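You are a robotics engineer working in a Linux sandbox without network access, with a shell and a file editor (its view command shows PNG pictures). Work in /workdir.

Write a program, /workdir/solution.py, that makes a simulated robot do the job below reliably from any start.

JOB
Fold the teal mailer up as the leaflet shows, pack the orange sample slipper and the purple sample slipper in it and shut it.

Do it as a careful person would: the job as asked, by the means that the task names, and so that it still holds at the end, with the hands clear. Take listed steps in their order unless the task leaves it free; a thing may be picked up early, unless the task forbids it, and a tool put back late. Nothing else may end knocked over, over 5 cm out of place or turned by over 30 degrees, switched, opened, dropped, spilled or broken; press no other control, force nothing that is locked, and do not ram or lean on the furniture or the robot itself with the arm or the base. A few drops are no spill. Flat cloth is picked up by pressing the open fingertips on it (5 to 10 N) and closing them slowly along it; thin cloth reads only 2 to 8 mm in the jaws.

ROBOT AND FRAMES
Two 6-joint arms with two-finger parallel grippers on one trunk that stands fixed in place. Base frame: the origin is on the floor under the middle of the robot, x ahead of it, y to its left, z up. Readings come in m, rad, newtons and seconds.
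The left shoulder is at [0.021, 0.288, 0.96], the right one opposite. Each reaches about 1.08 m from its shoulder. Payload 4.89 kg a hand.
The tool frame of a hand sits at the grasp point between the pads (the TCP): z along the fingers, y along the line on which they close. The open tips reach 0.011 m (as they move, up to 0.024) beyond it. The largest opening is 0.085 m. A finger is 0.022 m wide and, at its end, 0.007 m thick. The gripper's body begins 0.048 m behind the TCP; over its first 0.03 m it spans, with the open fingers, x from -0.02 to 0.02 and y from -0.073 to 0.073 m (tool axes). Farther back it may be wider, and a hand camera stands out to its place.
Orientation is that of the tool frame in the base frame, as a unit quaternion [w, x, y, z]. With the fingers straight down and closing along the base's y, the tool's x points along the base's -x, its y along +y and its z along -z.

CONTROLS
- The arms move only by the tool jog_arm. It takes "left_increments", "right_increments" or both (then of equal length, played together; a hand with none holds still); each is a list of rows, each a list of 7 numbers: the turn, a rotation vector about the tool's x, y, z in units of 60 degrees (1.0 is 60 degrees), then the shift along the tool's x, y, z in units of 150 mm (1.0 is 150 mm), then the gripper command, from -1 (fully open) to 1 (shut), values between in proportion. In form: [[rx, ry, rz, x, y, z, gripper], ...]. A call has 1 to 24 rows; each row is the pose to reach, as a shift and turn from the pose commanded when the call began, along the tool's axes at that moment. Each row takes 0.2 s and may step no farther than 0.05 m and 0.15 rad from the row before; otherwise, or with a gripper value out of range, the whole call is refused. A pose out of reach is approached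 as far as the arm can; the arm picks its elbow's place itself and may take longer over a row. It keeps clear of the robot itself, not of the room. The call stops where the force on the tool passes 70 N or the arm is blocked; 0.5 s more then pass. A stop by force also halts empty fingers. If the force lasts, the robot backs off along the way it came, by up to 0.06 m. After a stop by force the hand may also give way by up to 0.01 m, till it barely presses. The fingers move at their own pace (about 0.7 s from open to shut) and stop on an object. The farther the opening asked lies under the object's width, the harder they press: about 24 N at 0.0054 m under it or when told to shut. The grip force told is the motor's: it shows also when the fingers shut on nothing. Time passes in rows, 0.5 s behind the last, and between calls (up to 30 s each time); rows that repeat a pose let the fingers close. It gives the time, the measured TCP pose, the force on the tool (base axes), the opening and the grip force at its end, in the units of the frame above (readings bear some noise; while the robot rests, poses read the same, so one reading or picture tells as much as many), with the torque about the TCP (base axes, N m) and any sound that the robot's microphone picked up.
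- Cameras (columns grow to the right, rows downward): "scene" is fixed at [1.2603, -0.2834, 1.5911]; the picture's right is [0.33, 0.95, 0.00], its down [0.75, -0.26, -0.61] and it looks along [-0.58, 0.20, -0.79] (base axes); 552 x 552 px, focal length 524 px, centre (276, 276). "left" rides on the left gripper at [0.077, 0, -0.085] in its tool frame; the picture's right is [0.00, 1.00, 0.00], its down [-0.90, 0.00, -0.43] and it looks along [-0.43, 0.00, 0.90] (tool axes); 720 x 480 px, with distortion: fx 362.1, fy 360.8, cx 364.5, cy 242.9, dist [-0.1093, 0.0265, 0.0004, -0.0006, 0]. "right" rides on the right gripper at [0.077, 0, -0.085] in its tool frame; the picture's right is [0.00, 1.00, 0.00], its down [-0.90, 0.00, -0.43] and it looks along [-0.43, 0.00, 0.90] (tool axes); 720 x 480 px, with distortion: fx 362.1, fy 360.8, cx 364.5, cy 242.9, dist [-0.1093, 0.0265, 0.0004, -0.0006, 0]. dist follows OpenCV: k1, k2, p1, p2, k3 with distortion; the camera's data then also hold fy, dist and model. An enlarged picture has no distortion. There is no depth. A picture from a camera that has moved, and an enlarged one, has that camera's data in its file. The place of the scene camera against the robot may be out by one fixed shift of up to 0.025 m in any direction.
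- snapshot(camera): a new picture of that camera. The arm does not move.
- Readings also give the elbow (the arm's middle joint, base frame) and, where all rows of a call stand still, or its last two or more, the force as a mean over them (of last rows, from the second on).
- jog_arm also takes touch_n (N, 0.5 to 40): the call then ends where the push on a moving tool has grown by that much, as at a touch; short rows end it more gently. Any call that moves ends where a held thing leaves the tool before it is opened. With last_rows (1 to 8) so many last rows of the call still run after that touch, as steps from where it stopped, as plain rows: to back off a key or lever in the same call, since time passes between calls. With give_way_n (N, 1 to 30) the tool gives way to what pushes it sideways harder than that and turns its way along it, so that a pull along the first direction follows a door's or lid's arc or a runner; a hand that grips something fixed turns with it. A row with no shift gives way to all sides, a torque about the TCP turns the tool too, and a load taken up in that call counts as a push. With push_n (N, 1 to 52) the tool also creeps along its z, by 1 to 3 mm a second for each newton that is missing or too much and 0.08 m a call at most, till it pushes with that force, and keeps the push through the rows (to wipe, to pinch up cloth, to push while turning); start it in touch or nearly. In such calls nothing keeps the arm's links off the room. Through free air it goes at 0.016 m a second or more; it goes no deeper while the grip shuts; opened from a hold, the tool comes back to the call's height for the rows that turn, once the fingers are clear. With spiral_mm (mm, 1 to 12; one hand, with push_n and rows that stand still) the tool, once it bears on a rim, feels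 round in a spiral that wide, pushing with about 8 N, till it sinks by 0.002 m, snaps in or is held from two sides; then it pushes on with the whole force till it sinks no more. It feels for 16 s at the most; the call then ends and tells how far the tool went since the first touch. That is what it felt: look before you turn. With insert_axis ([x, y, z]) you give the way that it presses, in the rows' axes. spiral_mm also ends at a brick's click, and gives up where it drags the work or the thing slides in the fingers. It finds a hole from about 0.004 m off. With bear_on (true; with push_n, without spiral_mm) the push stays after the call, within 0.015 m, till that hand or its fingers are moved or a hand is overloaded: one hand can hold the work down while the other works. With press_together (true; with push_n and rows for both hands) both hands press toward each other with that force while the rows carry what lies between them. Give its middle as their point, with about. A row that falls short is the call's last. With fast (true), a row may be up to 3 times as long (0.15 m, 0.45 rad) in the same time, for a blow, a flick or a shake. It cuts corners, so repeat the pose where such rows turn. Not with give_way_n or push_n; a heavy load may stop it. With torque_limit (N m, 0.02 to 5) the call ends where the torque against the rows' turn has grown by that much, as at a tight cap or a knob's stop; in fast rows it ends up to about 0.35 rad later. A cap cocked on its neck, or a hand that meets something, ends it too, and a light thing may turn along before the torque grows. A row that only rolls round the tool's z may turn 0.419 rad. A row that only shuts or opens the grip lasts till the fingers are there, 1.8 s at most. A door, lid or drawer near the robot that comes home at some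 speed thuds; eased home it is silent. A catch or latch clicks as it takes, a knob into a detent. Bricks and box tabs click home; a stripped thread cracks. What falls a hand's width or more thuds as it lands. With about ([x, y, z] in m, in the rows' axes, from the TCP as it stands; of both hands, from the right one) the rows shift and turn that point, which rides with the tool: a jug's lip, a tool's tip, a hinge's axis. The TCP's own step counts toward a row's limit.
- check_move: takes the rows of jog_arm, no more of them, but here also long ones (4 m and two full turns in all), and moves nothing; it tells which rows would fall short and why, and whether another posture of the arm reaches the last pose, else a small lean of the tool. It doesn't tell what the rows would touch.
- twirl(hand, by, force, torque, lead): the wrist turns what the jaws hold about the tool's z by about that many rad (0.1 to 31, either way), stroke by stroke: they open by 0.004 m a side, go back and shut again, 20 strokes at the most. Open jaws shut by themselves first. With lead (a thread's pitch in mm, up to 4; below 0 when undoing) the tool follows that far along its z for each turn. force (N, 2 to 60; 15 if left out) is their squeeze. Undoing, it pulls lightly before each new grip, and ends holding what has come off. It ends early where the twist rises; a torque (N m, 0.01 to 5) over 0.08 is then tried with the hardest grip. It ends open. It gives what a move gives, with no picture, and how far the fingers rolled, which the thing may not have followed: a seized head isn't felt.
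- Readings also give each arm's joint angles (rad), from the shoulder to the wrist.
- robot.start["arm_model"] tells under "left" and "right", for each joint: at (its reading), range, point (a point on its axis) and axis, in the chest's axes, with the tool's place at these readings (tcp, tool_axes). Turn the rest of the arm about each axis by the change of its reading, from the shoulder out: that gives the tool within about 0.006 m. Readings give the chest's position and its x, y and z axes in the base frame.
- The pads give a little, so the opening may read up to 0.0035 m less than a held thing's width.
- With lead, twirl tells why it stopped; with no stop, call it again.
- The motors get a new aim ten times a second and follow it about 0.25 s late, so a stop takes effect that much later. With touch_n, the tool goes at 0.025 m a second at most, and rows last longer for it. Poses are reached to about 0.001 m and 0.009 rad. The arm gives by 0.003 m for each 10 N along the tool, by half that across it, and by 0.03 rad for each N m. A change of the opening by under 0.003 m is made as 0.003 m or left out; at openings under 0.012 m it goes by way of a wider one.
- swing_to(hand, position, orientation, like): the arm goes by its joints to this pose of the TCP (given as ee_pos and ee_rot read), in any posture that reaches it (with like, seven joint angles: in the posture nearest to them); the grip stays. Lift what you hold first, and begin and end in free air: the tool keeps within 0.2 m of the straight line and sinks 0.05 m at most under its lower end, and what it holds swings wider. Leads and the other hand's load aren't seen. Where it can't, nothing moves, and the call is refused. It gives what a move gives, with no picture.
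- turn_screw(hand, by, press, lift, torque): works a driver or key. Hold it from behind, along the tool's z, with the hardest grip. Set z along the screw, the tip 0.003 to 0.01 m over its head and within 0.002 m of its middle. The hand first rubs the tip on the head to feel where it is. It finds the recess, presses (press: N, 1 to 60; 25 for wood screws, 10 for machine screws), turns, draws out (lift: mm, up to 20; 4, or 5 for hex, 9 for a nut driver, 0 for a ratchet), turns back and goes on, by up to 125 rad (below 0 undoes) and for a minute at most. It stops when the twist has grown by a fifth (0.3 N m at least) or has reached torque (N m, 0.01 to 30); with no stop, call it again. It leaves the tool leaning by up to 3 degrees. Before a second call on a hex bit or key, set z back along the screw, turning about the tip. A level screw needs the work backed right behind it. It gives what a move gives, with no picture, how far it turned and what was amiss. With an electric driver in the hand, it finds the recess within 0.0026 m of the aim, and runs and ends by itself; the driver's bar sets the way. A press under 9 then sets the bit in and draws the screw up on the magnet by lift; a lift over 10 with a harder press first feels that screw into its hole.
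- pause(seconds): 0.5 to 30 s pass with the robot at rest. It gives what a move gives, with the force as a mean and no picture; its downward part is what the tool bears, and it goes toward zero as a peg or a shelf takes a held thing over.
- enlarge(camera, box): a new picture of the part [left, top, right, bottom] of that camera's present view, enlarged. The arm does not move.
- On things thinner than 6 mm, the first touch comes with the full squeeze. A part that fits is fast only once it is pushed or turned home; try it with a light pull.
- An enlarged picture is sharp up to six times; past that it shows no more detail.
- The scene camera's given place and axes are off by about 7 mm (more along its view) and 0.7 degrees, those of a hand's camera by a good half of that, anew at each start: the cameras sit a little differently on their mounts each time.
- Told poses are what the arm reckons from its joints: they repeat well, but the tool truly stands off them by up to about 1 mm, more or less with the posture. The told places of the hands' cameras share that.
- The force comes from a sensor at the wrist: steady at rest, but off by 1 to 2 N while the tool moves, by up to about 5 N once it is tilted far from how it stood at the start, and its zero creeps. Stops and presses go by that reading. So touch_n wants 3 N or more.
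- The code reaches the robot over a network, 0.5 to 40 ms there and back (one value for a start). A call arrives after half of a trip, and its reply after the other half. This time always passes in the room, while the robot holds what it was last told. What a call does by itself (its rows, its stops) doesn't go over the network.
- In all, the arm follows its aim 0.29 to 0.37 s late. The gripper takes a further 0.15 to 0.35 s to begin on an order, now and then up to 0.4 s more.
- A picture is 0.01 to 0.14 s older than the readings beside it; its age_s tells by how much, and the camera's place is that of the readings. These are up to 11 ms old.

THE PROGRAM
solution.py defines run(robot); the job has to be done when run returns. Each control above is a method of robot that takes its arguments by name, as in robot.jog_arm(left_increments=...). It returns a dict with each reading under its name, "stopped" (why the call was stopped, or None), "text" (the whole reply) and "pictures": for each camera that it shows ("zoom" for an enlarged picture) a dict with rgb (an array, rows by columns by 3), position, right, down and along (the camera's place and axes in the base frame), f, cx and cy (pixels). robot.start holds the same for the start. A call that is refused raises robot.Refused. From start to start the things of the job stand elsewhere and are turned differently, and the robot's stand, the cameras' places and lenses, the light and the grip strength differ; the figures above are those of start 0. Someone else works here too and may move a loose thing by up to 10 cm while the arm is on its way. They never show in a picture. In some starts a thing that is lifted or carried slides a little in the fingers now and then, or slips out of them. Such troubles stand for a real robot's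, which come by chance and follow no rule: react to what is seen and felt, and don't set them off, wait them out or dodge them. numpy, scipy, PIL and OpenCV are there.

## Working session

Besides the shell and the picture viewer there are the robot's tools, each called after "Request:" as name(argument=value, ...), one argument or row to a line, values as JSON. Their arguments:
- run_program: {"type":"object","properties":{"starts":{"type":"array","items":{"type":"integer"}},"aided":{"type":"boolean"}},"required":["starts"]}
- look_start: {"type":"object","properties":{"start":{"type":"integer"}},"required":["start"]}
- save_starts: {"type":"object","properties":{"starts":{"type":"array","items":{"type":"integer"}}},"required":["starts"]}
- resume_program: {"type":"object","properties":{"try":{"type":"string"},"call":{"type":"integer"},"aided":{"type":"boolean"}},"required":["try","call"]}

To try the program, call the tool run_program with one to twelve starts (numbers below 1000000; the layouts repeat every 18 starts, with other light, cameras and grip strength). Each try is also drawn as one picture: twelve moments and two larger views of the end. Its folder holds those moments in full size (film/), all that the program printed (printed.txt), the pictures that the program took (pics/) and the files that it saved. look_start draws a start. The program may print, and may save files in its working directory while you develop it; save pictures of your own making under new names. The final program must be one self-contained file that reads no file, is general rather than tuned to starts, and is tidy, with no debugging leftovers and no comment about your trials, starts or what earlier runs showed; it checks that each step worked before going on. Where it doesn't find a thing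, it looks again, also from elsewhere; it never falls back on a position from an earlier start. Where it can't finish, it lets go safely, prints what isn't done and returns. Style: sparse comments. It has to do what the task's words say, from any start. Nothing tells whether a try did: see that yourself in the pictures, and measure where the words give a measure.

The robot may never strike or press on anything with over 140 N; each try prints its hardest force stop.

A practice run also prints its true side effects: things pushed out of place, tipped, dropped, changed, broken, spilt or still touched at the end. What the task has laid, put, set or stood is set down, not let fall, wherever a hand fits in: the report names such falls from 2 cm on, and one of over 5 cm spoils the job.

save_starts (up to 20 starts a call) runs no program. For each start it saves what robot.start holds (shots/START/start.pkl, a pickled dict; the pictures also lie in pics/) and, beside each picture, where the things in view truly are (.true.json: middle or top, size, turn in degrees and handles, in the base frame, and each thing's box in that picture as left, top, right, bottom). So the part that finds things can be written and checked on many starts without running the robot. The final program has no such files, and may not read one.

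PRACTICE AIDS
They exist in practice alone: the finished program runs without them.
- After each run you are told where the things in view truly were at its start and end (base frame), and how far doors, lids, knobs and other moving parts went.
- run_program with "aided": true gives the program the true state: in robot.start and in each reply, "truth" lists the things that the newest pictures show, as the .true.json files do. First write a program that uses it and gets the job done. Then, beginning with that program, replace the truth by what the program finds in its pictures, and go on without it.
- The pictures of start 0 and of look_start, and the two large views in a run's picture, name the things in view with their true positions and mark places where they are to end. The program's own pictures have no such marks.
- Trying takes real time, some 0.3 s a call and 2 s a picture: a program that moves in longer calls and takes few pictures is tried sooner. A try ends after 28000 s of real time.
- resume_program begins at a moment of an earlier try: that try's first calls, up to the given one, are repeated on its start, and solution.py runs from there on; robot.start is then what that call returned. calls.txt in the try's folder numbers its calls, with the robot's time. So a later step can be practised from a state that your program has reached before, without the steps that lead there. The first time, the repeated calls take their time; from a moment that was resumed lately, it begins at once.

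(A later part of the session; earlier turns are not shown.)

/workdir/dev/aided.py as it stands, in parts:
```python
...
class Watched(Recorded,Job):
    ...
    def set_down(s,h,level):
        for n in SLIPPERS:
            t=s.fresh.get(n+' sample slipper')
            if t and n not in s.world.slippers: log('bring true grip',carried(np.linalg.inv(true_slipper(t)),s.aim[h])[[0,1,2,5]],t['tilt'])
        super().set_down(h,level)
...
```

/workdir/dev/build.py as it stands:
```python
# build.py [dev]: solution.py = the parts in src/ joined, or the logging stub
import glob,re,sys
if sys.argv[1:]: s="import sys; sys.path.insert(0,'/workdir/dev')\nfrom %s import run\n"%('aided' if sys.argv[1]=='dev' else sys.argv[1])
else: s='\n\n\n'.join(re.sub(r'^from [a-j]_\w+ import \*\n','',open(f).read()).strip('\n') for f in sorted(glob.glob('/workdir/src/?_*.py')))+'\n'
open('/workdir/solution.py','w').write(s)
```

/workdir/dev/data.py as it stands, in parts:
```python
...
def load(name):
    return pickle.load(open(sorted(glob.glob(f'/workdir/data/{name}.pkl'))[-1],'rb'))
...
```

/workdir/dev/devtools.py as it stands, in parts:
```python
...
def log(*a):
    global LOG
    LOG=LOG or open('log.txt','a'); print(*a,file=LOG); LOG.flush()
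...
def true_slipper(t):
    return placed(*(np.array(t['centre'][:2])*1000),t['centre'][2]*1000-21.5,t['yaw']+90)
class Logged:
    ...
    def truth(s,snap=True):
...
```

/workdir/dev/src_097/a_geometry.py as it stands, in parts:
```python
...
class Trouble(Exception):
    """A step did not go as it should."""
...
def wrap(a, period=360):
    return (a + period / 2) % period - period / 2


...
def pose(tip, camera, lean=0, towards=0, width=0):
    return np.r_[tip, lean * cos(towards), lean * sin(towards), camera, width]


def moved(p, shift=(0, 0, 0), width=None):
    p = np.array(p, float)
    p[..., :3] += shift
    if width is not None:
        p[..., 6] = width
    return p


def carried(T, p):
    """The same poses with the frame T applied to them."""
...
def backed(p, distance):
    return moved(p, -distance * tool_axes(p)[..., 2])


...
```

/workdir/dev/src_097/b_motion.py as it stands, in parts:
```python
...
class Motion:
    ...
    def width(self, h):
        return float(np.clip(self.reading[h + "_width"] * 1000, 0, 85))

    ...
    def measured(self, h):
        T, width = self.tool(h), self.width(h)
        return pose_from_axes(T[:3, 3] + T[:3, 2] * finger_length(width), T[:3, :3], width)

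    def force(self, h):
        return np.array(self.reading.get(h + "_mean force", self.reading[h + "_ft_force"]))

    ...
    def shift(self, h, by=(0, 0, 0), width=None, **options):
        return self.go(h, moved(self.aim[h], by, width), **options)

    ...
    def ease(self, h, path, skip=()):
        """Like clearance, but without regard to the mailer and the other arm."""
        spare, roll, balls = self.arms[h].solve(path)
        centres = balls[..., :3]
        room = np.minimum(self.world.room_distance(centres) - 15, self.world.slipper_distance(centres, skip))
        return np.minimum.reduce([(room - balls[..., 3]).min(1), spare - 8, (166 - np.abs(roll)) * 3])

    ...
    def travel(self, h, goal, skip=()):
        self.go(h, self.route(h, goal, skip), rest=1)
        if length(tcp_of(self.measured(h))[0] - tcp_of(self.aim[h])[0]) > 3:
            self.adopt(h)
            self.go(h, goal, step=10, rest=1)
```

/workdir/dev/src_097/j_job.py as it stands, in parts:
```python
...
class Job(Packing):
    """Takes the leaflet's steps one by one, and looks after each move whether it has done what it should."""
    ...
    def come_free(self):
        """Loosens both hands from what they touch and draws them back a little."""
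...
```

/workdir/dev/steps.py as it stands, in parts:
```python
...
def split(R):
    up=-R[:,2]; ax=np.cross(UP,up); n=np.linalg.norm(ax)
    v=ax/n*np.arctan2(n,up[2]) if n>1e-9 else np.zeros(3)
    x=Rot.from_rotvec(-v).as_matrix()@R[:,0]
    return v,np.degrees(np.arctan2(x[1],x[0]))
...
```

Request:
resume_program(
  try="097_start262",
  call=318,
  aided=true,
)

```text
start 262: the program ran to its end; ended at 739 s after 121 calls; force stops 0; side effects: none; picture: runs/102_start262/film.png
truly, at the start (base frame, m): teal mailer middle [0.674, -0.112, 0.741], turned -89.0 degrees; orange sample slipper middle [0.34, 0.062, 0.761], turned 6.0 degrees; teal mailer inside top [0.678, -0.112, 0.743], turned -89.0 degrees; purple sample slipper middle [0.9, -0.351, 0.761], turned -177.0 degrees; teal mailer right inner wall middle [0.679, -0.316, 0.741], turned to 0.0 degrees (shut 90.0, open 0.0); teal mailer right wall top middle [0.678, -0.281, 0.741], turned to 0.0 degrees (shut 90.0, open 0.0); teal mailer left front ear middle [0.573, 0.014, 0.741], turned to -0.0 degrees (shut 90.0, open 0.0); teal mailer right front ear middle [0.578, -0.242, 0.741], turned to -0.0 degrees (shut 90.0, open 0.0); teal mailer left inner wall middle [0.67, 0.093, 0.741], turned to 0.0 degrees (shut 90.0, open 0.0); teal mailer left wall top middle [0.671, 0.058, 0.741], turned to 0.0 degrees (shut 90.0, open 0.0); teal mailer right outer wall middle [0.677, -0.245, 0.741], turned to 0.0 degrees (shut 90.0, open 0.0); teal mailer left outer wall middle [0.672, 0.022, 0.741], turned to 0.0 degrees (shut 90.0, open 0.0); teal mailer right back ear middle [0.776, -0.238, 0.741], turned to 0.0 degrees (shut 90.0, open 0.0); teal mailer front wall middle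 [0.575, -0.114, 0.741], turned to 0.0 degrees (shut 90.0, open 0.0); teal mailer left back ear middle [0.77, 0.018, 0.741], turned to 0.0 degrees (shut 90.0, open 0.0); teal mailer right lid wing middle [0.877, -0.222, 0.741], turned to 0.0 degrees (shut 90.0, open 0.0)
truly, at the end (base frame, m): teal mailer middle [0.505, 0.019, 0.741], turned -90.0 degrees; orange sample slipper middle [0.349, 0.073, 0.761], turned 0.0 degrees; teal mailer inside top [0.509, 0.019, 0.743], turned -90.0 degrees; purple sample slipper middle [0.9, -0.351, 0.761], turned -177.0 degrees; teal mailer front wall middle [0.438, 0.019, 0.774], turned to 90.5 degrees (shut 90.0, open 0.0); teal mailer left wall top middle [0.506, 0.116, 0.806], turned to 92.0 degrees (shut 90.0, open 0.0); teal mailer left inner wall middle [0.506, 0.112, 0.774], turned to 87.3 degrees (shut 90.0, open 0.0); teal mailer left outer wall middle [0.506, 0.12, 0.774], turned to 89.6 degrees (shut 90.0, open 0.0); teal mailer right wall top middle [0.504, -0.079, 0.806], turned to 92.6 degrees (shut 90.0, open 0.0); teal mailer left lid wing middle [0.575, 0.132, 0.874], turned to 0.2 degrees (shut 90.0, open 0.0); teal mailer right inner wall middle [0.504, -0.075, 0.774], turned to 86.8 degrees (shut 90.0, open 0.0); teal mailer right outer wall middle [0.504, -0.082, 0.774], turned to 89.6 degrees (shut 90.0, open 0.0); teal mailer tuck flap middle [0.574, 0.018, 0.967], turned to 1.1 degrees (shut 90.0, open 0.0); teal mailer lid middle [0.574, 0.018, 0.872], turned to 0.4 degrees (shut 90.0, open 0.0); teal mailer back wall middle [0.573, 0.018, 0.774], turned to 89.3 degrees (shut 90.0, open 0.0); teal mailer right lid wing middle [0.572, -0.096, 0.874], turned to 1.0 degrees (shut 90.0, open 0.0)
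truly, parts that move: teal mailer right inner wall turns from 90 (shut) to 0 (open) degrees: 0 at the start, 0 to 86.8 on the way, 86.8 at the end; teal mailer right wall top turns from 90 (shut) to 0 (open) degrees: 0 at the start, 0 to 92.6 on the way, 92.6 at the end; teal mailer left front ear turns from 90 (shut) to 0 (open) degrees: -0 at the start, -0 to -0 on the way, -0 at the end; teal mailer right front ear turns from 90 (shut) to 0 (open) degrees: -0 at the start, -0 to -0 on the way, -0 at the end; teal mailer left inner wall turns from 90 (shut) to 0 (open) degrees: 0 at the start, 0 to 87.3 on the way, 87.3 at the end; teal mailer left wall top turns from 90 (shut) to 0 (open) degrees: 0 at the start, 0 to 92 on the way, 92 at the end; teal mailer right outer wall turns from 90 (shut) to 0 (open) degrees: 0 at the start, 0 to 89.6 on the way, 89.6 at the end; teal mailer left outer wall turns from 90 (shut) to 0 (open) degrees: 0 at the start, 0 to 89.6 on the way, 89.6 at the end
x31 y0 z17 p8 l20 yaw0 a32 fz7 | w36.0 g12.6 34.6,0.6,21.4 y4 t1 fz7 LOST
x31 y0 z15 p8 l20 yaw0 a32 fz7 | w35.2 g11.3 34.1,1.1,17.2 y5 t2 fz4 | w35.2 g10.5 34.1,1.3,16.9 y5 t2
x31 y4 z17 p8 l20 yaw0 a32 fz3 | w35.2 g10.7 34.1,6.1,18.3 y5 t2 fz1 | w35.2 g9.9 34.0,5.8,18.4 y5 t2
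x31 y-4 z17 p8 l20 yaw0 a32 fz6 | w35.2 g11.9 35.0,-3.0,19.1 y5 t2 fz1 LOST
x31 y0 z17 p8 l20 yaw0 a35 fz5 | w37.6 g8.6 32.4,0.2,21.4 y4 t1 fz3 | w37.1 g7.3 33.0,1.2,21.1 y5 t1
x31 y0 z17 p8 l20 yaw5 a32 fz3 | w35.2 g11.6 34.6,0.8,20.4 y5 t1 fz3 LOST
x31 y0 z17 p8 l20 yaw-5 a32 fz5 | w36.0 g12.6 34.1,1.9,20.5 y4 t1 fz3 LOST
x31 y0 z15 p8 l20 yaw0 a35 fz6 | w37.6 g7.1 31.9,3.1,18.2 y5 t1 fz4 | w37.1 g6.1 33.1,3.1,18.2 y5 t2
x31 y0 z18 p12 l20 yaw0 a32 fz7 | w35.2 g11.7 34.5,1.8,18.4 y5 t3 fz2 | w35.2 g11.2 34.0,1.7,18.5 y5 t3
x31 y0 z16 p4 l20 yaw0 a32 fz4 | w35.5 g11.7 33.8,0.6,15.9 y5 t4 fz4 | w34.7 g9.0 34.1,0.9,15.4 y6 t5
x31 y0 z17 p8 l10 yaw0 a32 fz5 | w35.2 g10.1 34.0,2.3,16.5 y3 t3 fz1 | w35.2 g9.4 34.4,3.8,15.8 y4 t3
x31 y0 z17 p8 l30 yaw0 a32 fz5 | w35.2 g11.1 33.7,2.8,21.3 y5 t1 fz3 | w35.2 g10.3 34.5,3.2,21.6 y5 t1
x31 y0 z15 p8 l20 yaw0 a29 fz7 | w33.6 g15.9 35.7,2.8,16.8 y5 t2 fz3 | w32.3 g13.1 35.5,1.7,11.8 y6 t8
x31 y4 z15 p8 l20 yaw0 a29 fz6 | w33.6 g15.1 35.2,5.0,16.7 y4 t2 fz3 | w33.3 g15.2 35.5,5.0,16.5 y5 t2
x31 y0 z17 p8 l20 yaw0 a37 fz4 | w38.7 g5.1 32.4,0.9,19.5 y4 t1 fz3 | w38.7 g5.3 31.6,0.8,19.0 y5 t1
x31 y0 z19 p8 l20 yaw0 a35 fz2 | w37.6 g7.7 33.4,-0.4,21.7 y3 t1 fz2 LOST
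```

```bash
cd /workdir && cat > dev/s_grip2.py <<'EOF'
from aided import *
import json
def run(robot):
    start=int(os.getcwd().split('start')[1].split('_')[0]); R=np.random.default_rng(start)
    b=Watched(robot); b.truth(False); h='left'; name='orange'; W=b.world
    W.corner=pickle.load(open('/workdir/dev/corners.pkl','rb'))[start%18]; W.box[2,3]=739.5
    b.travel('right',pose([400,-450,1150],180,width=85)); b.truth(); W.box[2,3]=739.5
    t=lambda: b.seen[name+' sample slipper']
    home=true_slipper(t()); home[2,3]=739.5; home[0,3]+=25
    def rel():
        p=carried(np.linalg.inv(true_slipper(t())),b.measured(h))
        return [round(float(v),1) for v in (b.width(h),b.reading[h+'_grasp_force'],*p[:3],t()['tilt'],b.force(h)[2])]
    def trial():
        T=true_slipper(t()); T[2,3]=739.5; W.slippers[name]=T
        for _ in range(50):
            l=float(R.choice([0,0,10,20,20,20,30,40,48])*R.choice([-1,1])); cam=R.choice([90,270])
            x,y,z,w=R.uniform(28,33),R.uniform(-4,4),R.uniform(13,19),R.uniform(31,35); up=float(R.choice([0,2.5]))
            grip=np.r_[x,y,z+9*abs(sin(l)),8,l,cam,64]; g=carried(T,grip)
            if b.ease(h,[g,backed(g,30),carried(home,grip)],SLIPPERS).min()>8 and (abs(wrap(g[5]-b.aim[h][5]))<90 or _>30): break
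        else: raise Trouble('no grip')
        o=dict(start=start,l=l,x=x,y=y,z=z,w=w,up=up,lost=0)
        b.travel(h,backed(g,30),(name,)); T=true_slipper(t()); T[2,3]=739.5; g=carried(T,grip)
        b.go(h,backed(g,12),step=12); b.go(h,g,step=6,touch_n=12); o['down']=rel()
        try:
            b.shift(h,width=w,rest=4,loose=True); o['shut']=rel()
            p=moved(b.aim[h],UP*18); q=carried(home@np.linalg.inv(T),p)
            b.go(h,moved(p,-UP*9),p,q,moved(q,[0,25,0]),q,step=25,rest=4); o['held']=rel()
            Job.set_down(b,h,739.5+grip[2]); o['set']=rel(); A=true_slipper(t())
            b.shift(h,UP*up,width=b.width(h)+10,rest=3,loose=True); o['open']=rel()
            e=moved(b.aim[h],UP*(6-up),width=52); b.go(h,e,rest=2,loose=True); b.go(h,backed(e,25),step=20,loose=True)
            o['moved']=(true_slipper(t())-A)[:3,3].round(1).tolist()
        except Trouble as e:
            o['lost']=1; o['why']=str(e)[:90]; b.come_free()
        log('TRIAL',json.dumps(o))
    for k in range(26):
        try: trial()
        except Trouble as e: log('ERR',e); b.come_free()
        if t()['tilt']>25: break
EOF
python3 dev/build.py s_grip2
```

```text
(no output)
```

Request:
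run_program(
  starts=[262,236,165,264,265,268,232,138,258,260,266,269],
  aided=true,
)

```text
start 262: the program crashed; ended at 0 s after 0 calls; force stops 0; side effects: none; picture: runs/103_start262/film.png
truly, at the start (base frame, m): teal mailer middle [0.674, -0.112, 0.741], turned -89.0 degrees; orange sample slipper middle [0.34, 0.062, 0.761], turned 6.0 degrees; teal mailer inside top [0.678, -0.112, 0.743], turned -89.0 degrees; purple sample slipper middle [0.9, -0.351, 0.761], turned -177.0 degrees; teal mailer right inner wall middle [0.679, -0.316, 0.741], turned to 0.0 degrees (shut 90.0, open 0.0); teal mailer right wall top middle [0.678, -0.281, 0.741], turned to 0.0 degrees (shut 90.0, open 0.0); teal mailer left front ear middle [0.573, 0.014, 0.741], turned to -0.0 degrees (shut 90.0, open 0.0); teal mailer right front ear middle [0.578, -0.242, 0.741], turned to -0.0 degrees (shut 90.0, open 0.0); teal mailer left inner wall middle [0.67, 0.093, 0.741], turned to 0.0 degrees (shut 90.0, open 0.0); teal mailer left wall top middle [0.671, 0.058, 0.741], turned to 0.0 degrees (shut 90.0, open 0.0); teal mailer right outer wall middle [0.677, -0.245, 0.741], turned to 0.0 degrees (shut 90.0, open 0.0); teal mailer left outer wall middle [0.672, 0.022, 0.741], turned to 0.0 degrees (shut 90.0, open 0.0); teal mailer right back ear middle [0.776, -0.238, 0.741], turned to 0.0 degrees (shut 90.0, open 0.0); teal mailer front wall middle [0.575, -0.114, 0.741], turned to 0.0 degrees (shut 90.0, open 0.0); teal mailer left back ear middle [0.77, 0.018, 0.741], turned to 0.0 degrees (shut 90.0, open 0.0); teal mailer right lid wing middle [0.877, -0.222, 0.741], turned to 0.0 degrees (shut 90.0, open 0.0)
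truly, at the end (base frame, m): teal mailer middle [0.674, -0.112, 0.741], turned -89.0 degrees; orange sample slipper middle [0.34, 0.062, 0.761], turned 6.0 degrees; teal mailer inside top [0.678, -0.112, 0.743], turned -89.0 degrees; purple sample slipper middle [0.9, -0.351, 0.761], turned -177.0 degrees; teal mailer right inner wall middle [0.679, -0.316, 0.741], turned to 0.0 degrees (shut 90.0, open 0.0); teal mailer right wall top middle [0.678, -0.281, 0.741], turned to 0.0 degrees (shut 90.0, open 0.0); teal mailer left front ear middle [0.573, 0.014, 0.741], turned to -0.0 degrees (shut 90.0, open 0.0); teal mailer right front ear middle [0.578, -0.242, 0.741], turned to -0.0 degrees (shut 90.0, open 0.0); teal mailer left inner wall middle [0.67, 0.093, 0.741], turned to 0.0 degrees (shut 90.0, open 0.0); teal mailer left wall top middle [0.671, 0.058, 0.741], turned to 0.0 degrees (shut 90.0, open 0.0); teal mailer right outer wall middle [0.677, -0.245, 0.741], turned to 0.0 degrees (shut 90.0, open 0.0); teal mailer left outer wall middle [0.672, 0.022, 0.741], turned to 0.0 degrees (shut 90.0, open 0.0); teal mailer right back ear middle [0.776, -0.238, 0.741], turned to 0.0 degrees (shut 90.0, open 0.0); teal mailer front wall middle [0.575, -0.114, 0.741], turned to 0.0 degrees (shut 90.0, open 0.0); teal mailer left back ear middle [0.77, 0.018, 0.741], turned to 0.0 degrees (shut 90.0, open 0.0); teal mailer right lid wing middle [0.877, -0.222, 0.741], turned to 0.0 degrees (shut 90.0, open 0.0)
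truly, parts that move: teal mailer right inner wall turns from 90 (shut) to 0 (open) degrees: 0 at the start, 0 to 0 on the way, 0 at the end; teal mailer right wall top turns from 90 (shut) to 0 (open) degrees: 0 at the start, 0 to 0 on the way, 0 at the end; teal mailer left front ear turns from 90 (shut) to 0 (open) degrees: -0 at the start, -0 to -0 on the way, -0 at the end; teal mailer right front ear turns from 90 (shut) to 0 (open) degrees: -0 at the start, -0 to -0 on the way, -0 at the end; teal mailer left inner wall turns from 90 (shut) to 0 (open) degrees: 0 at the start, 0 to 0 on the way, 0 at the end; teal mailer left wall top turns from 90 (shut) to 0 (open) degrees: 0 at the start, 0 to 0 on the way, 0 at the end; teal mailer right outer wall turns from 90 (shut) to 0 (open) degrees: 0 at the start, 0 to 0 on the way, 0 at the end; teal mailer left outer wall turns from 90 (shut) to 0 (open) degrees: 0 at the start, 0 to 0 on the way, 0 at the end
Traceback (most recent call last):
ValueError: not enough values to unpack (expected 2, got 0)

During handling of the above exception, another exception occurred:

Traceback (most recent call last):
  File "/workdir/dev/s_grip2.py", line 7, in run
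    b.travel('right',pose([400,-450,1150],180,width=85)); b.truth(); W.box[2,3]=739.5
    ~~~~~~~~^^^^^^^^^^^^^^^^^^^^^^^^^^^^^^^^^^^^^^^^^^^^
  File "/workdir/src/f_sight.py", line 53, in travel
    super().travel(h, goal, skip)
    ~~~~~~~~~~~~~~^^^^^^^^^^^^^^^
  File "/workdir/src/b_motion.py", line 244, in travel
    self.go(h, self.route(h, goal, skip), rest=1)
               ~~~~~~~~~~^^^^^^^^^^^^^^^
  File "/workdir/src/b_motion.py", line 203, in route
    if self.clearance(h, goal, skip=skip)[0] < -6:
       ~~~~~~~~~~~~~~^^^^^^^^^^^^^^^^^^^^
  File "/workdir/src/b_motion.py", line 177, in clearance
    room = self.world.room_distance(centres) - radii
           ~~~~~~~~~~~~~~~~~~~~~~~~^^^^^^^^^
  File "/workdir/src/b_motion.py", line 57, in room_distance
    p = apply(np.linalg.inv(self.leaflet), points)
              ~~~~~~~~~~~~~^^^^^^^^^^^^^^
numpy.linalg.LinAlgError: 0-dimensional array given. Array must be at least two-dimensional

start 236: the program ran to its end; ended at 391 s after 230 calls; force stops 0; side effects: none; picture: runs/103_start236/film.png
truly, at the start (base frame, m): teal mailer middle [0.733, 0.081, 0.741], turned 28.0 degrees; orange sample slipper middle [0.35, 0.03, 0.761], turned 21.0 degrees; teal mailer inside top [0.731, 0.084, 0.743], turned 28.0 degrees; purple sample slipper middle [1.052, 0.111, 0.761], turned 29.0 degrees; mailer leaflet middle [0.745, 0.487, 0.873], turned -5.0 degrees; teal mailer left front ear middle [0.667, -0.067, 0.741], turned to -0.0 degrees (shut 90.0, open 0.0); teal mailer left inner wall middle [0.553, -0.016, 0.741], turned to 0.0 degrees (shut 90.0, open 0.0); teal mailer left wall top middle [0.584, 0.001, 0.741], turned to 0.0 degrees (shut 90.0, open 0.0); teal mailer left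 outer wall middle [0.615, 0.018, 0.741], turned to 0.0 degrees (shut 90.0, open 0.0); teal mailer tuck flap middle [0.595, 0.339, 0.741], turned to -0.0 degrees (shut 90.0, open 0.0); teal mailer right lid wing middle [0.74, 0.311, 0.741], turned to 0.0 degrees (shut 90.0, open 0.0); teal mailer lid middle [0.64, 0.256, 0.741], turned to -0.0 degrees (shut 90.0, open 0.0); teal mailer front wall middle [0.78, -0.007, 0.741], turned to 0.0 degrees (shut 90.0, open 0.0); teal mailer right back ear middle [0.8, 0.228, 0.741], turned to 0.0 degrees (shut 90.0, open 0.0); teal mailer left back ear middle [0.574, 0.108, 0.741], turned to 0.0 degrees (shut 90.0, open 0.0); teal mailer back wall middle [0.686, 0.169, 0.741], turned to -0.0 degrees (shut 90.0, open 0.0)
truly, at the end (base frame, m): teal mailer middle [0.733, 0.081, 0.741], turned 28.0 degrees; orange sample slipper middle [0.374, 0.034, 0.761], turned 21.0 degrees; teal mailer inside top [0.731, 0.084, 0.743], turned 28.0 degrees; purple sample slipper middle [1.052, 0.111, 0.761], turned 29.0 degrees; teal mailer left inner wall middle [0.553, -0.016, 0.741], turned to 0.0 degrees (shut 90.0, open 0.0); teal mailer left back ear middle [0.574, 0.108, 0.741], turned to 0.0 degrees (shut 90.0, open 0.0); teal mailer left lid wing middle [0.539, 0.203, 0.741], turned to 0.0 degrees (shut 90.0, open 0.0); teal mailer left wall top middle [0.584, 0.001, 0.741], turned to 0.0 degrees (shut 90.0, open 0.0); teal mailer left outer wall middle [0.615, 0.018, 0.741], turned to 0.0 degrees (shut 90.0, open 0.0); teal mailer left front ear middle [0.667, -0.067, 0.741], turned to -0.0 degrees (shut 90.0, open 0.0); teal mailer lid middle [0.64, 0.256, 0.741], turned to -0.0 degrees (shut 90.0, open 0.0); teal mailer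 back wall middle [0.686, 0.169, 0.741], turned to -0.0 degrees (shut 90.0, open 0.0); teal mailer tuck flap middle [0.595, 0.339, 0.741], turned to -0.0 degrees (shut 90.0, open 0.0); teal mailer front wall middle [0.78, -0.007, 0.741], turned to 0.0 degrees (shut 90.0, open 0.0)
truly, parts that move: teal mailer left front ear turns from 90 (shut) to 0 (open) degrees: -0 at the start, -0 to -0 on the way, -0 at the end; teal mailer left inner wall turns from 90 (shut) to 0 (open) degrees: 0 at the start, 0 to 0 on the way, 0 at the end; teal mailer left wall top turns from 90 (shut) to 0 (open) degrees: 0 at the start, 0 to 0 on the way, 0 at the end; teal mailer left outer wall turns from 90 (shut) to 0 (open) degrees: 0 at the start, 0 to 0 on the way, 0 at the end; teal mailer tuck flap turns from 90 (shut) to 0 (open) degrees: -0 at the start, -0 to -0 on the way, -0 at the end; teal mailer right lid wing turns from 90 (shut) to 0 (open) degrees: 0 at the start, 0 to 0 on the way, 0 at the end; teal mailer lid turns from 90 (shut) to 0 (open) degrees: -0 at the start, -0 to -0 on the way, -0 at the end; teal mailer front wall turns from 90 (shut) to 0 (open) degrees: 0 at the start, 0 to 0 on the way, 0 at the end

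start 165: the program ran to its end; ended at 375 s after 236 calls; force stops 0; side effects: none; picture: runs/103_start165/film.png
truly, at the start (base frame, m): teal mailer middle [0.785, 0.005, 0.741], turned 67.0 degrees; orange sample slipper middle [0.351, -0.039, 0.761], turned -25.0 degrees; teal mailer inside top [0.782, 0.006, 0.743], turned 67.0 degrees; purple sample slipper middle [1.021, 0.041, 0.761], turned -147.0 degrees; teal mailer right lid wing middle [0.644, 0.187, 0.741], turned to 0.0 degrees (shut 90.0, open 0.0); teal mailer right back ear middle [0.743, 0.161, 0.741], turned to 0.0 degrees (shut 90.0, open 0.0); mailer leaflet middle [0.714, 0.454, 0.873], turned 2.0 degrees; teal mailer left inner wall middle [0.707, -0.184, 0.741], turned to -0.0 degrees (shut 90.0, open 0.0); teal mailer lid middle [0.602, 0.081, 0.741], turned to 0.0 degrees (shut 90.0, open 0.0); teal mailer back wall middle [0.693, 0.043, 0.741], turned to -0.0 degrees (shut 90.0, open 0.0); teal mailer tuck flap middle [0.514, 0.117, 0.741], turned to -0.0 degrees (shut 90.0, open 0.0); teal mailer left wall top middle [0.72, -0.152, 0.741], turned to -0.0 degrees (shut 90.0, open 0.0); teal mailer right wall top middle [0.85, 0.161, 0.741], turned to 0.0 degrees (shut 90.0, open 0.0); teal mailer right outer wall middle [0.836, 0.128, 0.741], turned to 0.0 degrees (shut 90.0, open 0.0); teal mailer right inner wall middle [0.864, 0.194, 0.741], turned to 0.0 degrees (shut 90.0, open 0.0); teal mailer left outer wall middle [0.734, -0.119, 0.741], turned to -0.0 degrees (shut 90.0, open 0.0)
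truly, at the end (base frame, m): teal mailer middle [0.785, 0.005, 0.741], turned 67.0 degrees; orange sample slipper middle [0.381, -0.037, 0.761], turned -23.0 degrees; teal mailer inside top [0.782, 0.006, 0.743], turned 67.0 degrees; purple sample slipper middle [1.021, 0.041, 0.761], turned -147.0 degrees; teal mailer left lid wing middle [0.557, -0.024, 0.741], turned to 0.0 degrees (shut 90.0, open 0.0); teal mailer tuck flap middle [0.514, 0.117, 0.741], turned to -0.0 degrees (shut 90.0, open 0.0); teal mailer lid middle [0.602, 0.081, 0.741], turned to 0.0 degrees (shut 90.0, open 0.0); teal mailer left back ear middle [0.645, -0.075, 0.741], turned to 0.0 degrees (shut 90.0, open 0.0); teal mailer back wall middle [0.693, 0.043, 0.741], turned to -0.0 degrees (shut 90.0, open 0.0); teal mailer right lid wing middle [0.644, 0.187, 0.741], turned to 0.0 degrees (shut 90.0, open 0.0); teal mailer left wall top middle [0.72, -0.152, 0.741], turned to -0.0 degrees (shut 90.0, open 0.0); teal mailer left outer wall middle [0.734, -0.119, 0.741], turned to -0.0 degrees (shut 90.0, open 0.0); teal mailer left inner wall middle [0.707, -0.184, 0.741], turned to -0.0 degrees (shut 90.0, open 0.0); teal mailer right back ear middle [0.743, 0.161, 0.741], turned to 0.0 degrees (shut 90.0, open 0.0); teal mailer left front ear middle [0.827, -0.151, 0.741], turned to -0.0 degrees (shut 90.0, open 0.0)
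truly, parts that move: teal mailer right lid wing turns from 90 (shut) to 0 (open) degrees: 0 at the start, 0 to 0 on the way, 0 at the end; teal mailer right back ear turns from 90 (shut) to 0 (open) degrees: 0 at the start, 0 to 0 on the way, 0 at the end; teal mailer left inner wall turns from 90 (shut) to 0 (open) degrees: -0 at the start, -0 to -0 on the way, -0 at the end; teal mailer lid turns from 90 (shut) to 0 (open) degrees: 0 at the start, 0 to 0 on the way, 0 at the end; teal mailer back wall turns from 90 (shut) to 0 (open) degrees: -0 at the start, -0 to -0 on the way, -0 at the end; teal mailer tuck flap turns from 90 (shut) to 0 (open) degrees: -0 at the start, -0 to -0 on the way, -0 at the end; teal mailer left wall top turns from 90 (shut) to 0 (open) degrees: -0 at the start, -0 to -0 on the way, -0 at the end; teal mailer right wall top turns from 90 (shut) to 0 (open) degrees: 0 at the start, 0 to 0 on the way, 0 at the end

start 264: the program ran to its end; ended at 386 s after 234 calls; force stops 0; side effects: none; picture: runs/103_start264/film.png
truly, at the start (base frame, m): teal mailer middle [0.749, 0.092, 0.741], turned 41.0 degrees; orange sample slipper middle [0.415, -0.026, 0.761], turned 172.0 degrees; teal mailer inside top [0.747, 0.096, 0.743], turned 41.0 degrees; purple sample slipper middle [0.982, 0.007, 0.761], turned 149.0 degrees; teal mailer tuck flap middle [0.558, 0.315, 0.741], turned to -0.0 degrees (shut 90.0, open 0.0); mailer leaflet middle [0.707, 0.479, 0.873], turned -6.0 degrees; teal mailer lid middle [0.62, 0.243, 0.741], turned to 0.0 degrees (shut 90.0, open 0.0); teal mailer left lid wing middle [0.533, 0.17, 0.741], turned to 0.0 degrees (shut 90.0, open 0.0); teal mailer right lid wing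 middle [0.705, 0.318, 0.741], turned to 0.0 degrees (shut 90.0, open 0.0); teal mailer left inner wall middle [0.594, -0.041, 0.741], turned to 0.0 degrees (shut 90.0, open 0.0); teal mailer back wall middle [0.684, 0.168, 0.741], turned to -0.0 degrees (shut 90.0, open 0.0); teal mailer left wall top middle [0.621, -0.018, 0.741], turned to 0.0 degrees (shut 90.0, open 0.0); teal mailer left back ear middle [0.588, 0.084, 0.741], turned to 0.0 degrees (shut 90.0, open 0.0); teal mailer right back ear middle [0.782, 0.251, 0.741], turned to 0.0 degrees (shut 90.0, open 0.0); teal mailer left front ear middle [0.717, -0.066, 0.741], turned to -0.0 degrees (shut 90.0, open 0.0); teal mailer left outer wall middle [0.648, 0.006, 0.741], turned to 0.0 degrees (shut 90.0, open 0.0)
truly, at the end (base frame, m): teal mailer middle [0.749, 0.092, 0.741], turned 41.0 degrees; orange sample slipper middle [0.438, -0.033, 0.761], turned 172.0 degrees; teal mailer inside top [0.747, 0.096, 0.743], turned 41.0 degrees; purple sample slipper middle [0.982, 0.007, 0.761], turned 149.0 degrees; teal mailer left inner wall middle [0.594, -0.041, 0.741], turned to 0.0 degrees (shut 90.0, open 0.0); teal mailer left wall top middle [0.621, -0.018, 0.741], turned to 0.0 degrees (shut 90.0, open 0.0); teal mailer left back ear middle [0.588, 0.084, 0.741], turned to 0.0 degrees (shut 90.0, open 0.0); teal mailer left outer wall middle [0.648, 0.006, 0.741], turned to 0.0 degrees (shut 90.0, open 0.0); teal mailer left lid wing middle [0.533, 0.17, 0.741], turned to 0.0 degrees (shut 90.0, open 0.0); teal mailer left front ear middle [0.717, -0.066, 0.741], turned to -0.0 degrees (shut 90.0, open 0.0); teal mailer back wall middle [0.684, 0.168, 0.741], turned to -0.0 degrees (shut 90.0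, open 0.0); teal mailer lid middle [0.62, 0.243, 0.741], turned to 0.0 degrees (shut 90.0, open 0.0); teal mailer front wall middle [0.814, 0.017, 0.741], turned to 0.0 degrees (shut 90.0, open 0.0); teal mailer tuck flap middle [0.558, 0.315, 0.741], turned to -0.0 degrees (shut 90.0, open 0.0)
truly, parts that move: teal mailer tuck flap turns from 90 (shut) to 0 (open) degrees: -0 at the start, -0 to -0 on the way, -0 at the end; teal mailer lid turns from 90 (shut) to 0 (open) degrees: 0 at the start, 0 to 0 on the way, 0 at the end; teal mailer left lid wing turns from 90 (shut) to 0 (open) degrees: 0 at the start, 0 to 0 on the way, 0 at the end; teal mailer right lid wing turns from 90 (shut) to 0 (open) degrees: 0 at the start, 0 to 0 on the way, 0 at the end; teal mailer left inner wall turns from 90 (shut) to 0 (open) degrees: 0 at the start, 0 to 0 on the way, 0 at the end; teal mailer back wall turns from 90 (shut) to 0 (open) degrees: -0 at the start, -0 to -0 on the way, -0 at the end; teal mailer left wall top turns from 90 (shut) to 0 (open) degrees: 0 at the start, 0 to 0 on the way, 0 at the end; teal mailer left back ear turns from 90 (shut) to 0 (open) degrees: 0 at the start, 0 to 0 on the way, 0 at the end

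start 265: the program ran to its end; ended at 382 s after 234 calls; force stops 0; side effects: none; picture: runs/103_start265/film.png
truly, at the start (base frame, m): teal mailer middle [0.779, 0.025, 0.741], turned 13.0 degrees; orange sample slipper middle [0.4, -0.007, 0.761], turned -103.0 degrees; teal mailer inside top [0.778, 0.029, 0.743], turned 13.0 degrees; purple sample slipper middle [1.065, 0.185, 0.761], turned 26.0 degrees; teal mailer left inner wall middle [0.58, -0.02, 0.741], turned to 0.0 degrees (shut 90.0, open 0.0); teal mailer left front ear middle [0.676, -0.099, 0.741], turned to -0.0 degrees (shut 90.0, open 0.0); mailer leaflet middle [0.713, 0.483, 0.873], turned -1.0 degrees; teal mailer left wall top middle [0.614, -0.012, 0.741], turned to 0.0 degrees (shut 90.0, open 0.0); teal mailer left outer wall middle [0.649, -0.004, 0.741], turned to 0.0 degrees (shut 90.0, open 0.0); teal mailer left lid wing middle [0.624, 0.195, 0.741], turned to 0.0 degrees (shut 90.0, open 0.0); teal mailer tuck flap middle [0.715, 0.311, 0.741], turned to -0.0 degrees (shut 90.0, open 0.0); teal mailer lid middle [0.736, 0.219, 0.741], turned to -0.0 degrees (shut 90.0, open 0.0); teal mailer left back ear middle [0.633, 0.093, 0.741], turned to 0.0 degrees (shut 90.0, open 0.0); teal mailer front wall middle [0.801, -0.072, 0.741], turned to 0.0 degrees (shut 90.0, open 0.0); teal mailer back wall middle [0.757, 0.123, 0.741], turned to -0.0 degrees (shut 90.0, open 0.0)
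truly, at the end (base frame, m): teal mailer middle [0.779, 0.025, 0.741], turned 13.0 degrees; orange sample slipper middle [0.438, -0.015, 0.761], turned -124.0 degrees; teal mailer inside top [0.778, 0.029, 0.743], turned 13.0 degrees; purple sample slipper middle [1.065, 0.185, 0.761], turned 26.0 degrees; teal mailer left inner wall middle [0.58, -0.02, 0.741], turned to 0.0 degrees (shut 90.0, open 0.0); teal mailer left wall top middle [0.614, -0.012, 0.741], turned to 0.0 degrees (shut 90.0, open 0.0); teal mailer left back ear middle [0.633, 0.093, 0.741], turned to 0.0 degrees (shut 90.0, open 0.0); teal mailer left outer wall middle [0.649, -0.004, 0.741], turned to 0.0 degrees (shut 90.0, open 0.0); teal mailer left lid wing middle [0.624, 0.195, 0.741], turned to 0.0 degrees (shut 90.0, open 0.0); teal mailer left front ear middle [0.676, -0.099, 0.741], turned to -0.0 degrees (shut 90.0, open 0.0); teal mailer back wall middle [0.757, 0.123, 0.741], turned to -0.0 degrees (shut 90.0, open 0.0); teal mailer lid middle [0.736, 0.219, 0.741], turned to -0.0 degrees (shut 90.0, open 0.0); teal mailer front wall middle [0.801, -0.072, 0.741], turned to 0.0 degrees (shut 90.0, open 0.0); teal mailer tuck flap middle [0.715, 0.311, 0.741], turned to -0.0 degrees (shut 90.0, open 0.0); teal mailer right back ear middle [0.882, 0.15, 0.741], turned to 0.0 degrees (shut 90.0, open 0.0); teal mailer right lid wing middle [0.847, 0.245, 0.741], turned to 0.0 degrees (shut 90.0, open 0.0)
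truly, parts that move: teal mailer left inner wall turns from 90 (shut) to 0 (open) degrees: 0 at the start, 0 to 0 on the way, 0 at the end; teal mailer left front ear turns from 90 (shut) to 0 (open) degrees: -0 at the start, -0 to -0 on the way, -0 at the end; teal mailer left wall top turns from 90 (shut) to 0 (open) degrees: 0 at the start, 0 to 0 on the way, 0 at the end; teal mailer left outer wall turns from 90 (shut) to 0 (open) degrees: 0 at the start, 0 to 0 on the way, 0 at the end; teal mailer left lid wing turns from 90 (shut) to 0 (open) degrees: 0 at the start, 0 to 0 on the way, 0 at the end; teal mailer tuck flap turns from 90 (shut) to 0 (open) degrees: -0 at the start, -0 to -0 on the way, -0 at the end; teal mailer lid turns from 90 (shut) to 0 (open) degrees: -0 at the start, -0 to -0 on the way, -0 at the end; teal mailer left back ear turns from 90 (shut) to 0 (open) degrees: 0 at the start, 0 to 0 on the way, 0 at the end

start 268: the program ran to its end; ended at 369 s after 230 calls; force stops 0; side effects: none; picture: runs/103_start268/film.png
truly, at the start (base frame, m): teal mailer middle [0.693, -0.048, 0.741], turned 56.0 degrees; orange sample slipper middle [0.363, 0.027, 0.761], turned -125.0 degrees; teal mailer inside top [0.69, -0.046, 0.743], turned 56.0 degrees; purple sample slipper middle [0.947, -0.03, 0.761], turned -10.0 degrees; teal mailer left inner wall middle [0.578, -0.218, 0.741], turned to 0.0 degrees (shut 90.0, open 0.0); teal mailer left wall top middle [0.598, -0.188, 0.741], turned to 0.0 degrees (shut 90.0, open 0.0); teal mailer left outer wall middle [0.618, -0.159, 0.741], turned to 0.0 degrees (shut 90.0, open 0.0); teal mailer left back ear middle [0.54, -0.099, 0.741], turned to 0.0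 degrees (shut 90.0, open 0.0); teal mailer right lid wing middle [0.592, 0.158, 0.741], turned to 0.0 degrees (shut 90.0, open 0.0); teal mailer left front ear middle [0.703, -0.21, 0.741], turned to -0.0 degrees (shut 90.0, open 0.0); teal mailer left lid wing middle [0.464, -0.03, 0.741], turned to 0.0 degrees (shut 90.0, open 0.0); teal mailer tuck flap middle [0.451, 0.117, 0.741], turned to 0.0 degrees (shut 90.0, open 0.0); teal mailer lid middle [0.529, 0.063, 0.741], turned to -0.0 degrees (shut 90.0, open 0.0); teal mailer back wall middle [0.61, 0.008, 0.741], turned to -0.0 degrees (shut 90.0, open 0.0); teal mailer right back ear middle [0.684, 0.113, 0.741], turned to 0.0 degrees (shut 90.0, open 0.0); mailer leaflet middle [0.765, 0.386, 0.873], turned -3.0 degrees
truly, at the end (base frame, m): teal mailer middle [0.564, -0.112, 0.742], turned 41.0 degrees; orange sample slipper middle [0.4, 0.017, 0.764], turned -152.0 degrees; teal mailer inside top [0.562, -0.109, 0.743], turned 41.0 degrees; purple sample slipper middle [0.947, -0.03, 0.761], turned -10.0 degrees; teal mailer lid middle [0.434, 0.038, 0.741], turned to 0.0 degrees (shut 90.0, open 0.0); teal mailer back wall middle [0.498, -0.036, 0.742], turned to -0.0 degrees (shut 90.0, open 0.0); teal mailer tuck flap middle [0.371, 0.109, 0.742], turned to 0.0 degrees (shut 90.0, open 0.0); teal mailer left lid wing middle [0.347, -0.036, 0.742], turned to 0.1 degrees (shut 90.0, open 0.0); teal mailer right lid wing middle [0.518, 0.114, 0.742], turned to 0.1 degrees (shut 90.0, open 0.0); teal mailer left back ear middle [0.403, -0.121, 0.742], turned to 0.2 degrees (shut 90.0, open 0.0); teal mailer right back ear middle [0.596, 0.047, 0.742], turned to 0.0 degrees (shut 90.0, open 0.0); teal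 mailer left outer wall middle [0.464, -0.199, 0.742], turned to -0.0 degrees (shut 90.0, open 0.0); teal mailer right outer wall middle [0.665, -0.024, 0.742], turned to 0.0 degrees (shut 90.0, open 0.0); teal mailer left wall top middle [0.437, -0.223, 0.742], turned to 0.0 degrees (shut 90.0, open 0.0); teal mailer right wall top middle [0.692, 0.0, 0.742], turned to 0.0 degrees (shut 90.0, open 0.0); teal mailer left inner wall middle [0.41, -0.246, 0.741], turned to -0.0 degrees (shut 90.0, open 0.0)
truly, parts that move: teal mailer left inner wall turns from 90 (shut) to 0 (open) degrees: 0 at the start, 0 to 0 on the way, -0 at the end; teal mailer left wall top turns from 90 (shut) to 0 (open) degrees: 0 at the start, 0 to 0 on the way, 0 at the end; teal mailer left outer wall turns from 90 (shut) to 0 (open) degrees: 0 at the start, 0 to 0.1 on the way, -0 at the end; teal mailer left back ear turns from 90 (shut) to 0 (open) degrees: 0 at the start, 0 to 0.2 on the way, 0.2 at the end; teal mailer right lid wing turns from 90 (shut) to 0 (open) degrees: 0 at the start, 0 to 0.1 on the way, 0.1 at the end; teal mailer left front ear turns from 90 (shut) to 0 (open) degrees: -0 at the start, -0 to -0 on the way, 0 at the end; teal mailer left lid wing turns from 90 (shut) to 0 (open) degrees: 0 at the start, 0 to 0.1 on the way, 0.1 at the end; teal mailer tuck flap turns from 90 (shut) to 0 (open) degrees: 0 at the start, 0 to 0.2 on the way, 0 at the end

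start 232: the program ran to its end; ended at 394 s after 231 calls; force stops 0; side effects: none; picture: runs/103_start232/film.png
truly, at the start (base frame, m): teal mailer middle [0.693, -0.048, 0.741], turned 56.0 degrees; orange sample slipper middle [0.363, 0.027, 0.761], turned -125.0 degrees; teal mailer inside top [0.69, -0.046, 0.743], turned 56.0 degrees; purple sample slipper middle [0.947, -0.03, 0.761], turned -10.0 degrees; mailer leaflet middle [0.765, 0.386, 0.873], turned -3.0 degrees; teal mailer left inner wall middle [0.578, -0.217, 0.741], turned to 0.0 degrees (shut 90.0, open 0.0); teal mailer left front ear middle [0.703, -0.209, 0.741], turned to -0.0 degrees (shut 90.0, open 0.0); teal mailer right lid wing middle [0.592, 0.158, 0.741], turned to 0.0 degrees (shut 90.0, open 0.0); teal mailer left wall top middle [0.598, -0.188, 0.741], turned to 0.0 degrees (shut 90.0, open 0.0); teal mailer right back ear middle [0.683, 0.113, 0.741], turned to 0.0 degrees (shut 90.0, open 0.0); teal mailer left outer wall middle [0.618, -0.159, 0.741], turned to 0.0 degrees (shut 90.0, open 0.0); teal mailer right inner wall middle [0.808, 0.121, 0.741], turned to 0.0 degrees (shut 90.0, open 0.0); teal mailer lid middle [0.529, 0.063, 0.741], turned to -0.0 degrees (shut 90.0, open 0.0); teal mailer right wall top middle [0.788, 0.092, 0.741], turned to 0.0 degrees (shut 90.0, open 0.0); teal mailer tuck flap middle [0.451, 0.117, 0.741], turned to 0.0 degrees (shut 90.0, open 0.0); teal mailer right outer wall middle [0.768, 0.062, 0.741], turned to 0.0 degrees (shut 90.0, open 0.0)
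truly, at the end (base frame, m): teal mailer middle [0.543, -0.085, 0.741], turned 38.0 degrees; orange sample slipper middle [0.389, 0.023, 0.764], turned -126.0 degrees; teal mailer inside top [0.54, -0.082, 0.743], turned 38.0 degrees; purple sample slipper middle [0.947, -0.03, 0.761], turned -10.0 degrees; teal mailer back wall middle [0.482, -0.006, 0.741], turned to -0.0 degrees (shut 90.0, open 0.0); teal mailer lid middle [0.422, 0.072, 0.741], turned to -0.0 degrees (shut 90.0, open 0.0); teal mailer left lid wing middle [0.331, 0.004, 0.742], turned to 0.4 degrees (shut 90.0, open 0.0); teal mailer left back ear middle [0.381, -0.085, 0.742], turned to 0.4 degrees (shut 90.0, open 0.0); teal mailer tuck flap middle [0.364, 0.147, 0.742], turned to 0.1 degrees (shut 90.0, open 0.0); teal mailer right lid wing middle [0.511, 0.142, 0.742], turned to 0.1 degrees (shut 90.0, open 0.0); teal mailer left outer wall middle [0.437, -0.167, 0.742], turned to 0.0 degrees (shut 90.0, open 0.0); teal mailer right back ear middle [0.584, 0.071, 0.742], turned to 0.0 degrees (shut 90.0, open 0.0); teal mailer left wall top middle [0.408, -0.189, 0.742], turned to -0.0 degrees (shut 90.0, open 0.0); teal mailer left inner wall middle [0.38, -0.21, 0.742], turned to -0.0 degrees (shut 90.0, open 0.0); teal mailer right outer wall middle [0.649, -0.004, 0.742], turned to 0.0 degrees (shut 90.0, open 0.0); teal mailer front wall middle [0.604, -0.165, 0.741], turned to -0.0 degrees (shut 90.0, open 0.0)
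truly, parts that move: teal mailer left inner wall turns from 90 (shut) to 0 (open) degrees: 0 at the start, 0 to 0 on the way, -0 at the end; teal mailer left front ear turns from 90 (shut) to 0 (open) degrees: -0 at the start, -0 to -0 on the way, 0 at the end; teal mailer right lid wing turns from 90 (shut) to 0 (open) degrees: 0 at the start, 0 to 0.1 on the way, 0.1 at the end; teal mailer left wall top turns from 90 (shut) to 0 (open) degrees: 0 at the start, 0 to 0 on the way, -0 at the end; teal mailer right back ear turns from 90 (shut) to 0 (open) degrees: 0 at the start, 0 to 0 on the way, 0 at the end; teal mailer left outer wall turns from 90 (shut) to 0 (open) degrees: 0 at the start, 0 to 0 on the way, 0 at the end; teal mailer right inner wall turns from 90 (shut) to 0 (open) degrees: 0 at the start, 0 to 0 on the way, 0 at the end; teal mailer lid turns from 90 (shut) to 0 (open) degrees: -0 at the start, -0.1 to -0 on the way, -0 at the end

start 138: the program ran to its end; ended at 390 s after 236 calls; force stops 0; side effects: none; picture: runs/103_start138/film.png
truly, at the start (base frame, m): teal mailer middle [0.749, 0.092, 0.741], turned 41.0 degrees; orange sample slipper middle [0.415, -0.026, 0.761], turned 172.0 degrees; teal mailer inside top [0.747, 0.096, 0.743], turned 41.0 degrees; purple sample slipper middle [0.982, 0.007, 0.761], turned 149.0 degrees; teal mailer right lid wing middle [0.705, 0.318, 0.741], turned to 0.0 degrees (shut 90.0, open 0.0); mailer leaflet middle [0.707, 0.479, 0.873], turned -6.0 degrees; teal mailer lid middle [0.62, 0.243, 0.741], turned to 0.0 degrees (shut 90.0, open 0.0); teal mailer right back ear middle [0.782, 0.251, 0.741], turned to 0.0 degrees (shut 90.0, open 0.0); teal mailer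 back wall middle [0.684, 0.168, 0.741], turned to -0.0 degrees (shut 90.0, open 0.0); teal mailer tuck flap middle [0.558, 0.315, 0.741], turned to -0.0 degrees (shut 90.0, open 0.0); teal mailer right outer wall middle [0.851, 0.179, 0.741], turned to 0.0 degrees (shut 90.0, open 0.0); teal mailer left lid wing middle [0.533, 0.17, 0.741], turned to 0.0 degrees (shut 90.0, open 0.0); teal mailer right wall top middle [0.878, 0.203, 0.741], turned to 0.0 degrees (shut 90.0, open 0.0); teal mailer left inner wall middle [0.594, -0.041, 0.741], turned to 0.0 degrees (shut 90.0, open 0.0); teal mailer left back ear middle [0.588, 0.084, 0.741], turned to 0.0 degrees (shut 90.0, open 0.0); teal mailer right inner wall middle [0.905, 0.226, 0.741], turned to 0.0 degrees (shut 90.0, open 0.0)
truly, at the end (base frame, m): teal mailer middle [0.749, 0.092, 0.741], turned 41.0 degrees; orange sample slipper middle [0.437, -0.029, 0.761], turned 172.0 degrees; teal mailer inside top [0.747, 0.096, 0.743], turned 41.0 degrees; purple sample slipper middle [0.982, 0.007, 0.761], turned 149.0 degrees; teal mailer left inner wall middle [0.594, -0.041, 0.741], turned to 0.0 degrees (shut 90.0, open 0.0); teal mailer left wall top middle [0.621, -0.018, 0.741], turned to 0.0 degrees (shut 90.0, open 0.0); teal mailer left back ear middle [0.588, 0.084, 0.741], turned to 0.0 degrees (shut 90.0, open 0.0); teal mailer left outer wall middle [0.648, 0.006, 0.741], turned to 0.0 degrees (shut 90.0, open 0.0); teal mailer left lid wing middle [0.533, 0.17, 0.741], turned to 0.0 degrees (shut 90.0, open 0.0); teal mailer left front ear middle [0.717, -0.066, 0.741], turned to -0.0 degrees (shut 90.0, open 0.0); teal mailer back wall middle [0.684, 0.168, 0.741], turned to -0.0 degrees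 (shut 90.0, open 0.0); teal mailer lid middle [0.62, 0.243, 0.741], turned to 0.0 degrees (shut 90.0, open 0.0); teal mailer front wall middle [0.814, 0.017, 0.741], turned to 0.0 degrees (shut 90.0, open 0.0); teal mailer tuck flap middle [0.558, 0.315, 0.741], turned to -0.0 degrees (shut 90.0, open 0.0)
truly, parts that move: teal mailer right lid wing turns from 90 (shut) to 0 (open) degrees: 0 at the start, 0 to 0 on the way, 0 at the end; teal mailer lid turns from 90 (shut) to 0 (open) degrees: 0 at the start, 0 to 0 on the way, 0 at the end; teal mailer right back ear turns from 90 (shut) to 0 (open) degrees: 0 at the start, 0 to 0 on the way, 0 at the end; teal mailer back wall turns from 90 (shut) to 0 (open) degrees: -0 at the start, -0 to -0 on the way, -0 at the end; teal mailer tuck flap turns from 90 (shut) to 0 (open) degrees: -0 at the start, -0 to -0 on the way, -0 at the end; teal mailer right outer wall turns from 90 (shut) to 0 (open) degrees: 0 at the start, 0 to 0 on the way, 0 at the end; teal mailer left lid wing turns from 90 (shut) to 0 (open) degrees: 0 at the start, 0 to 0 on the way, 0 at the end; teal mailer right wall top turns from 90 (shut) to 0 (open) degrees: 0 at the start, 0 to 0 on the way, 0 at the end

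start 258: the program ran to its end; ended at 389 s after 235 calls; force stops 0; side effects: none; picture: runs/103_start258/film.png
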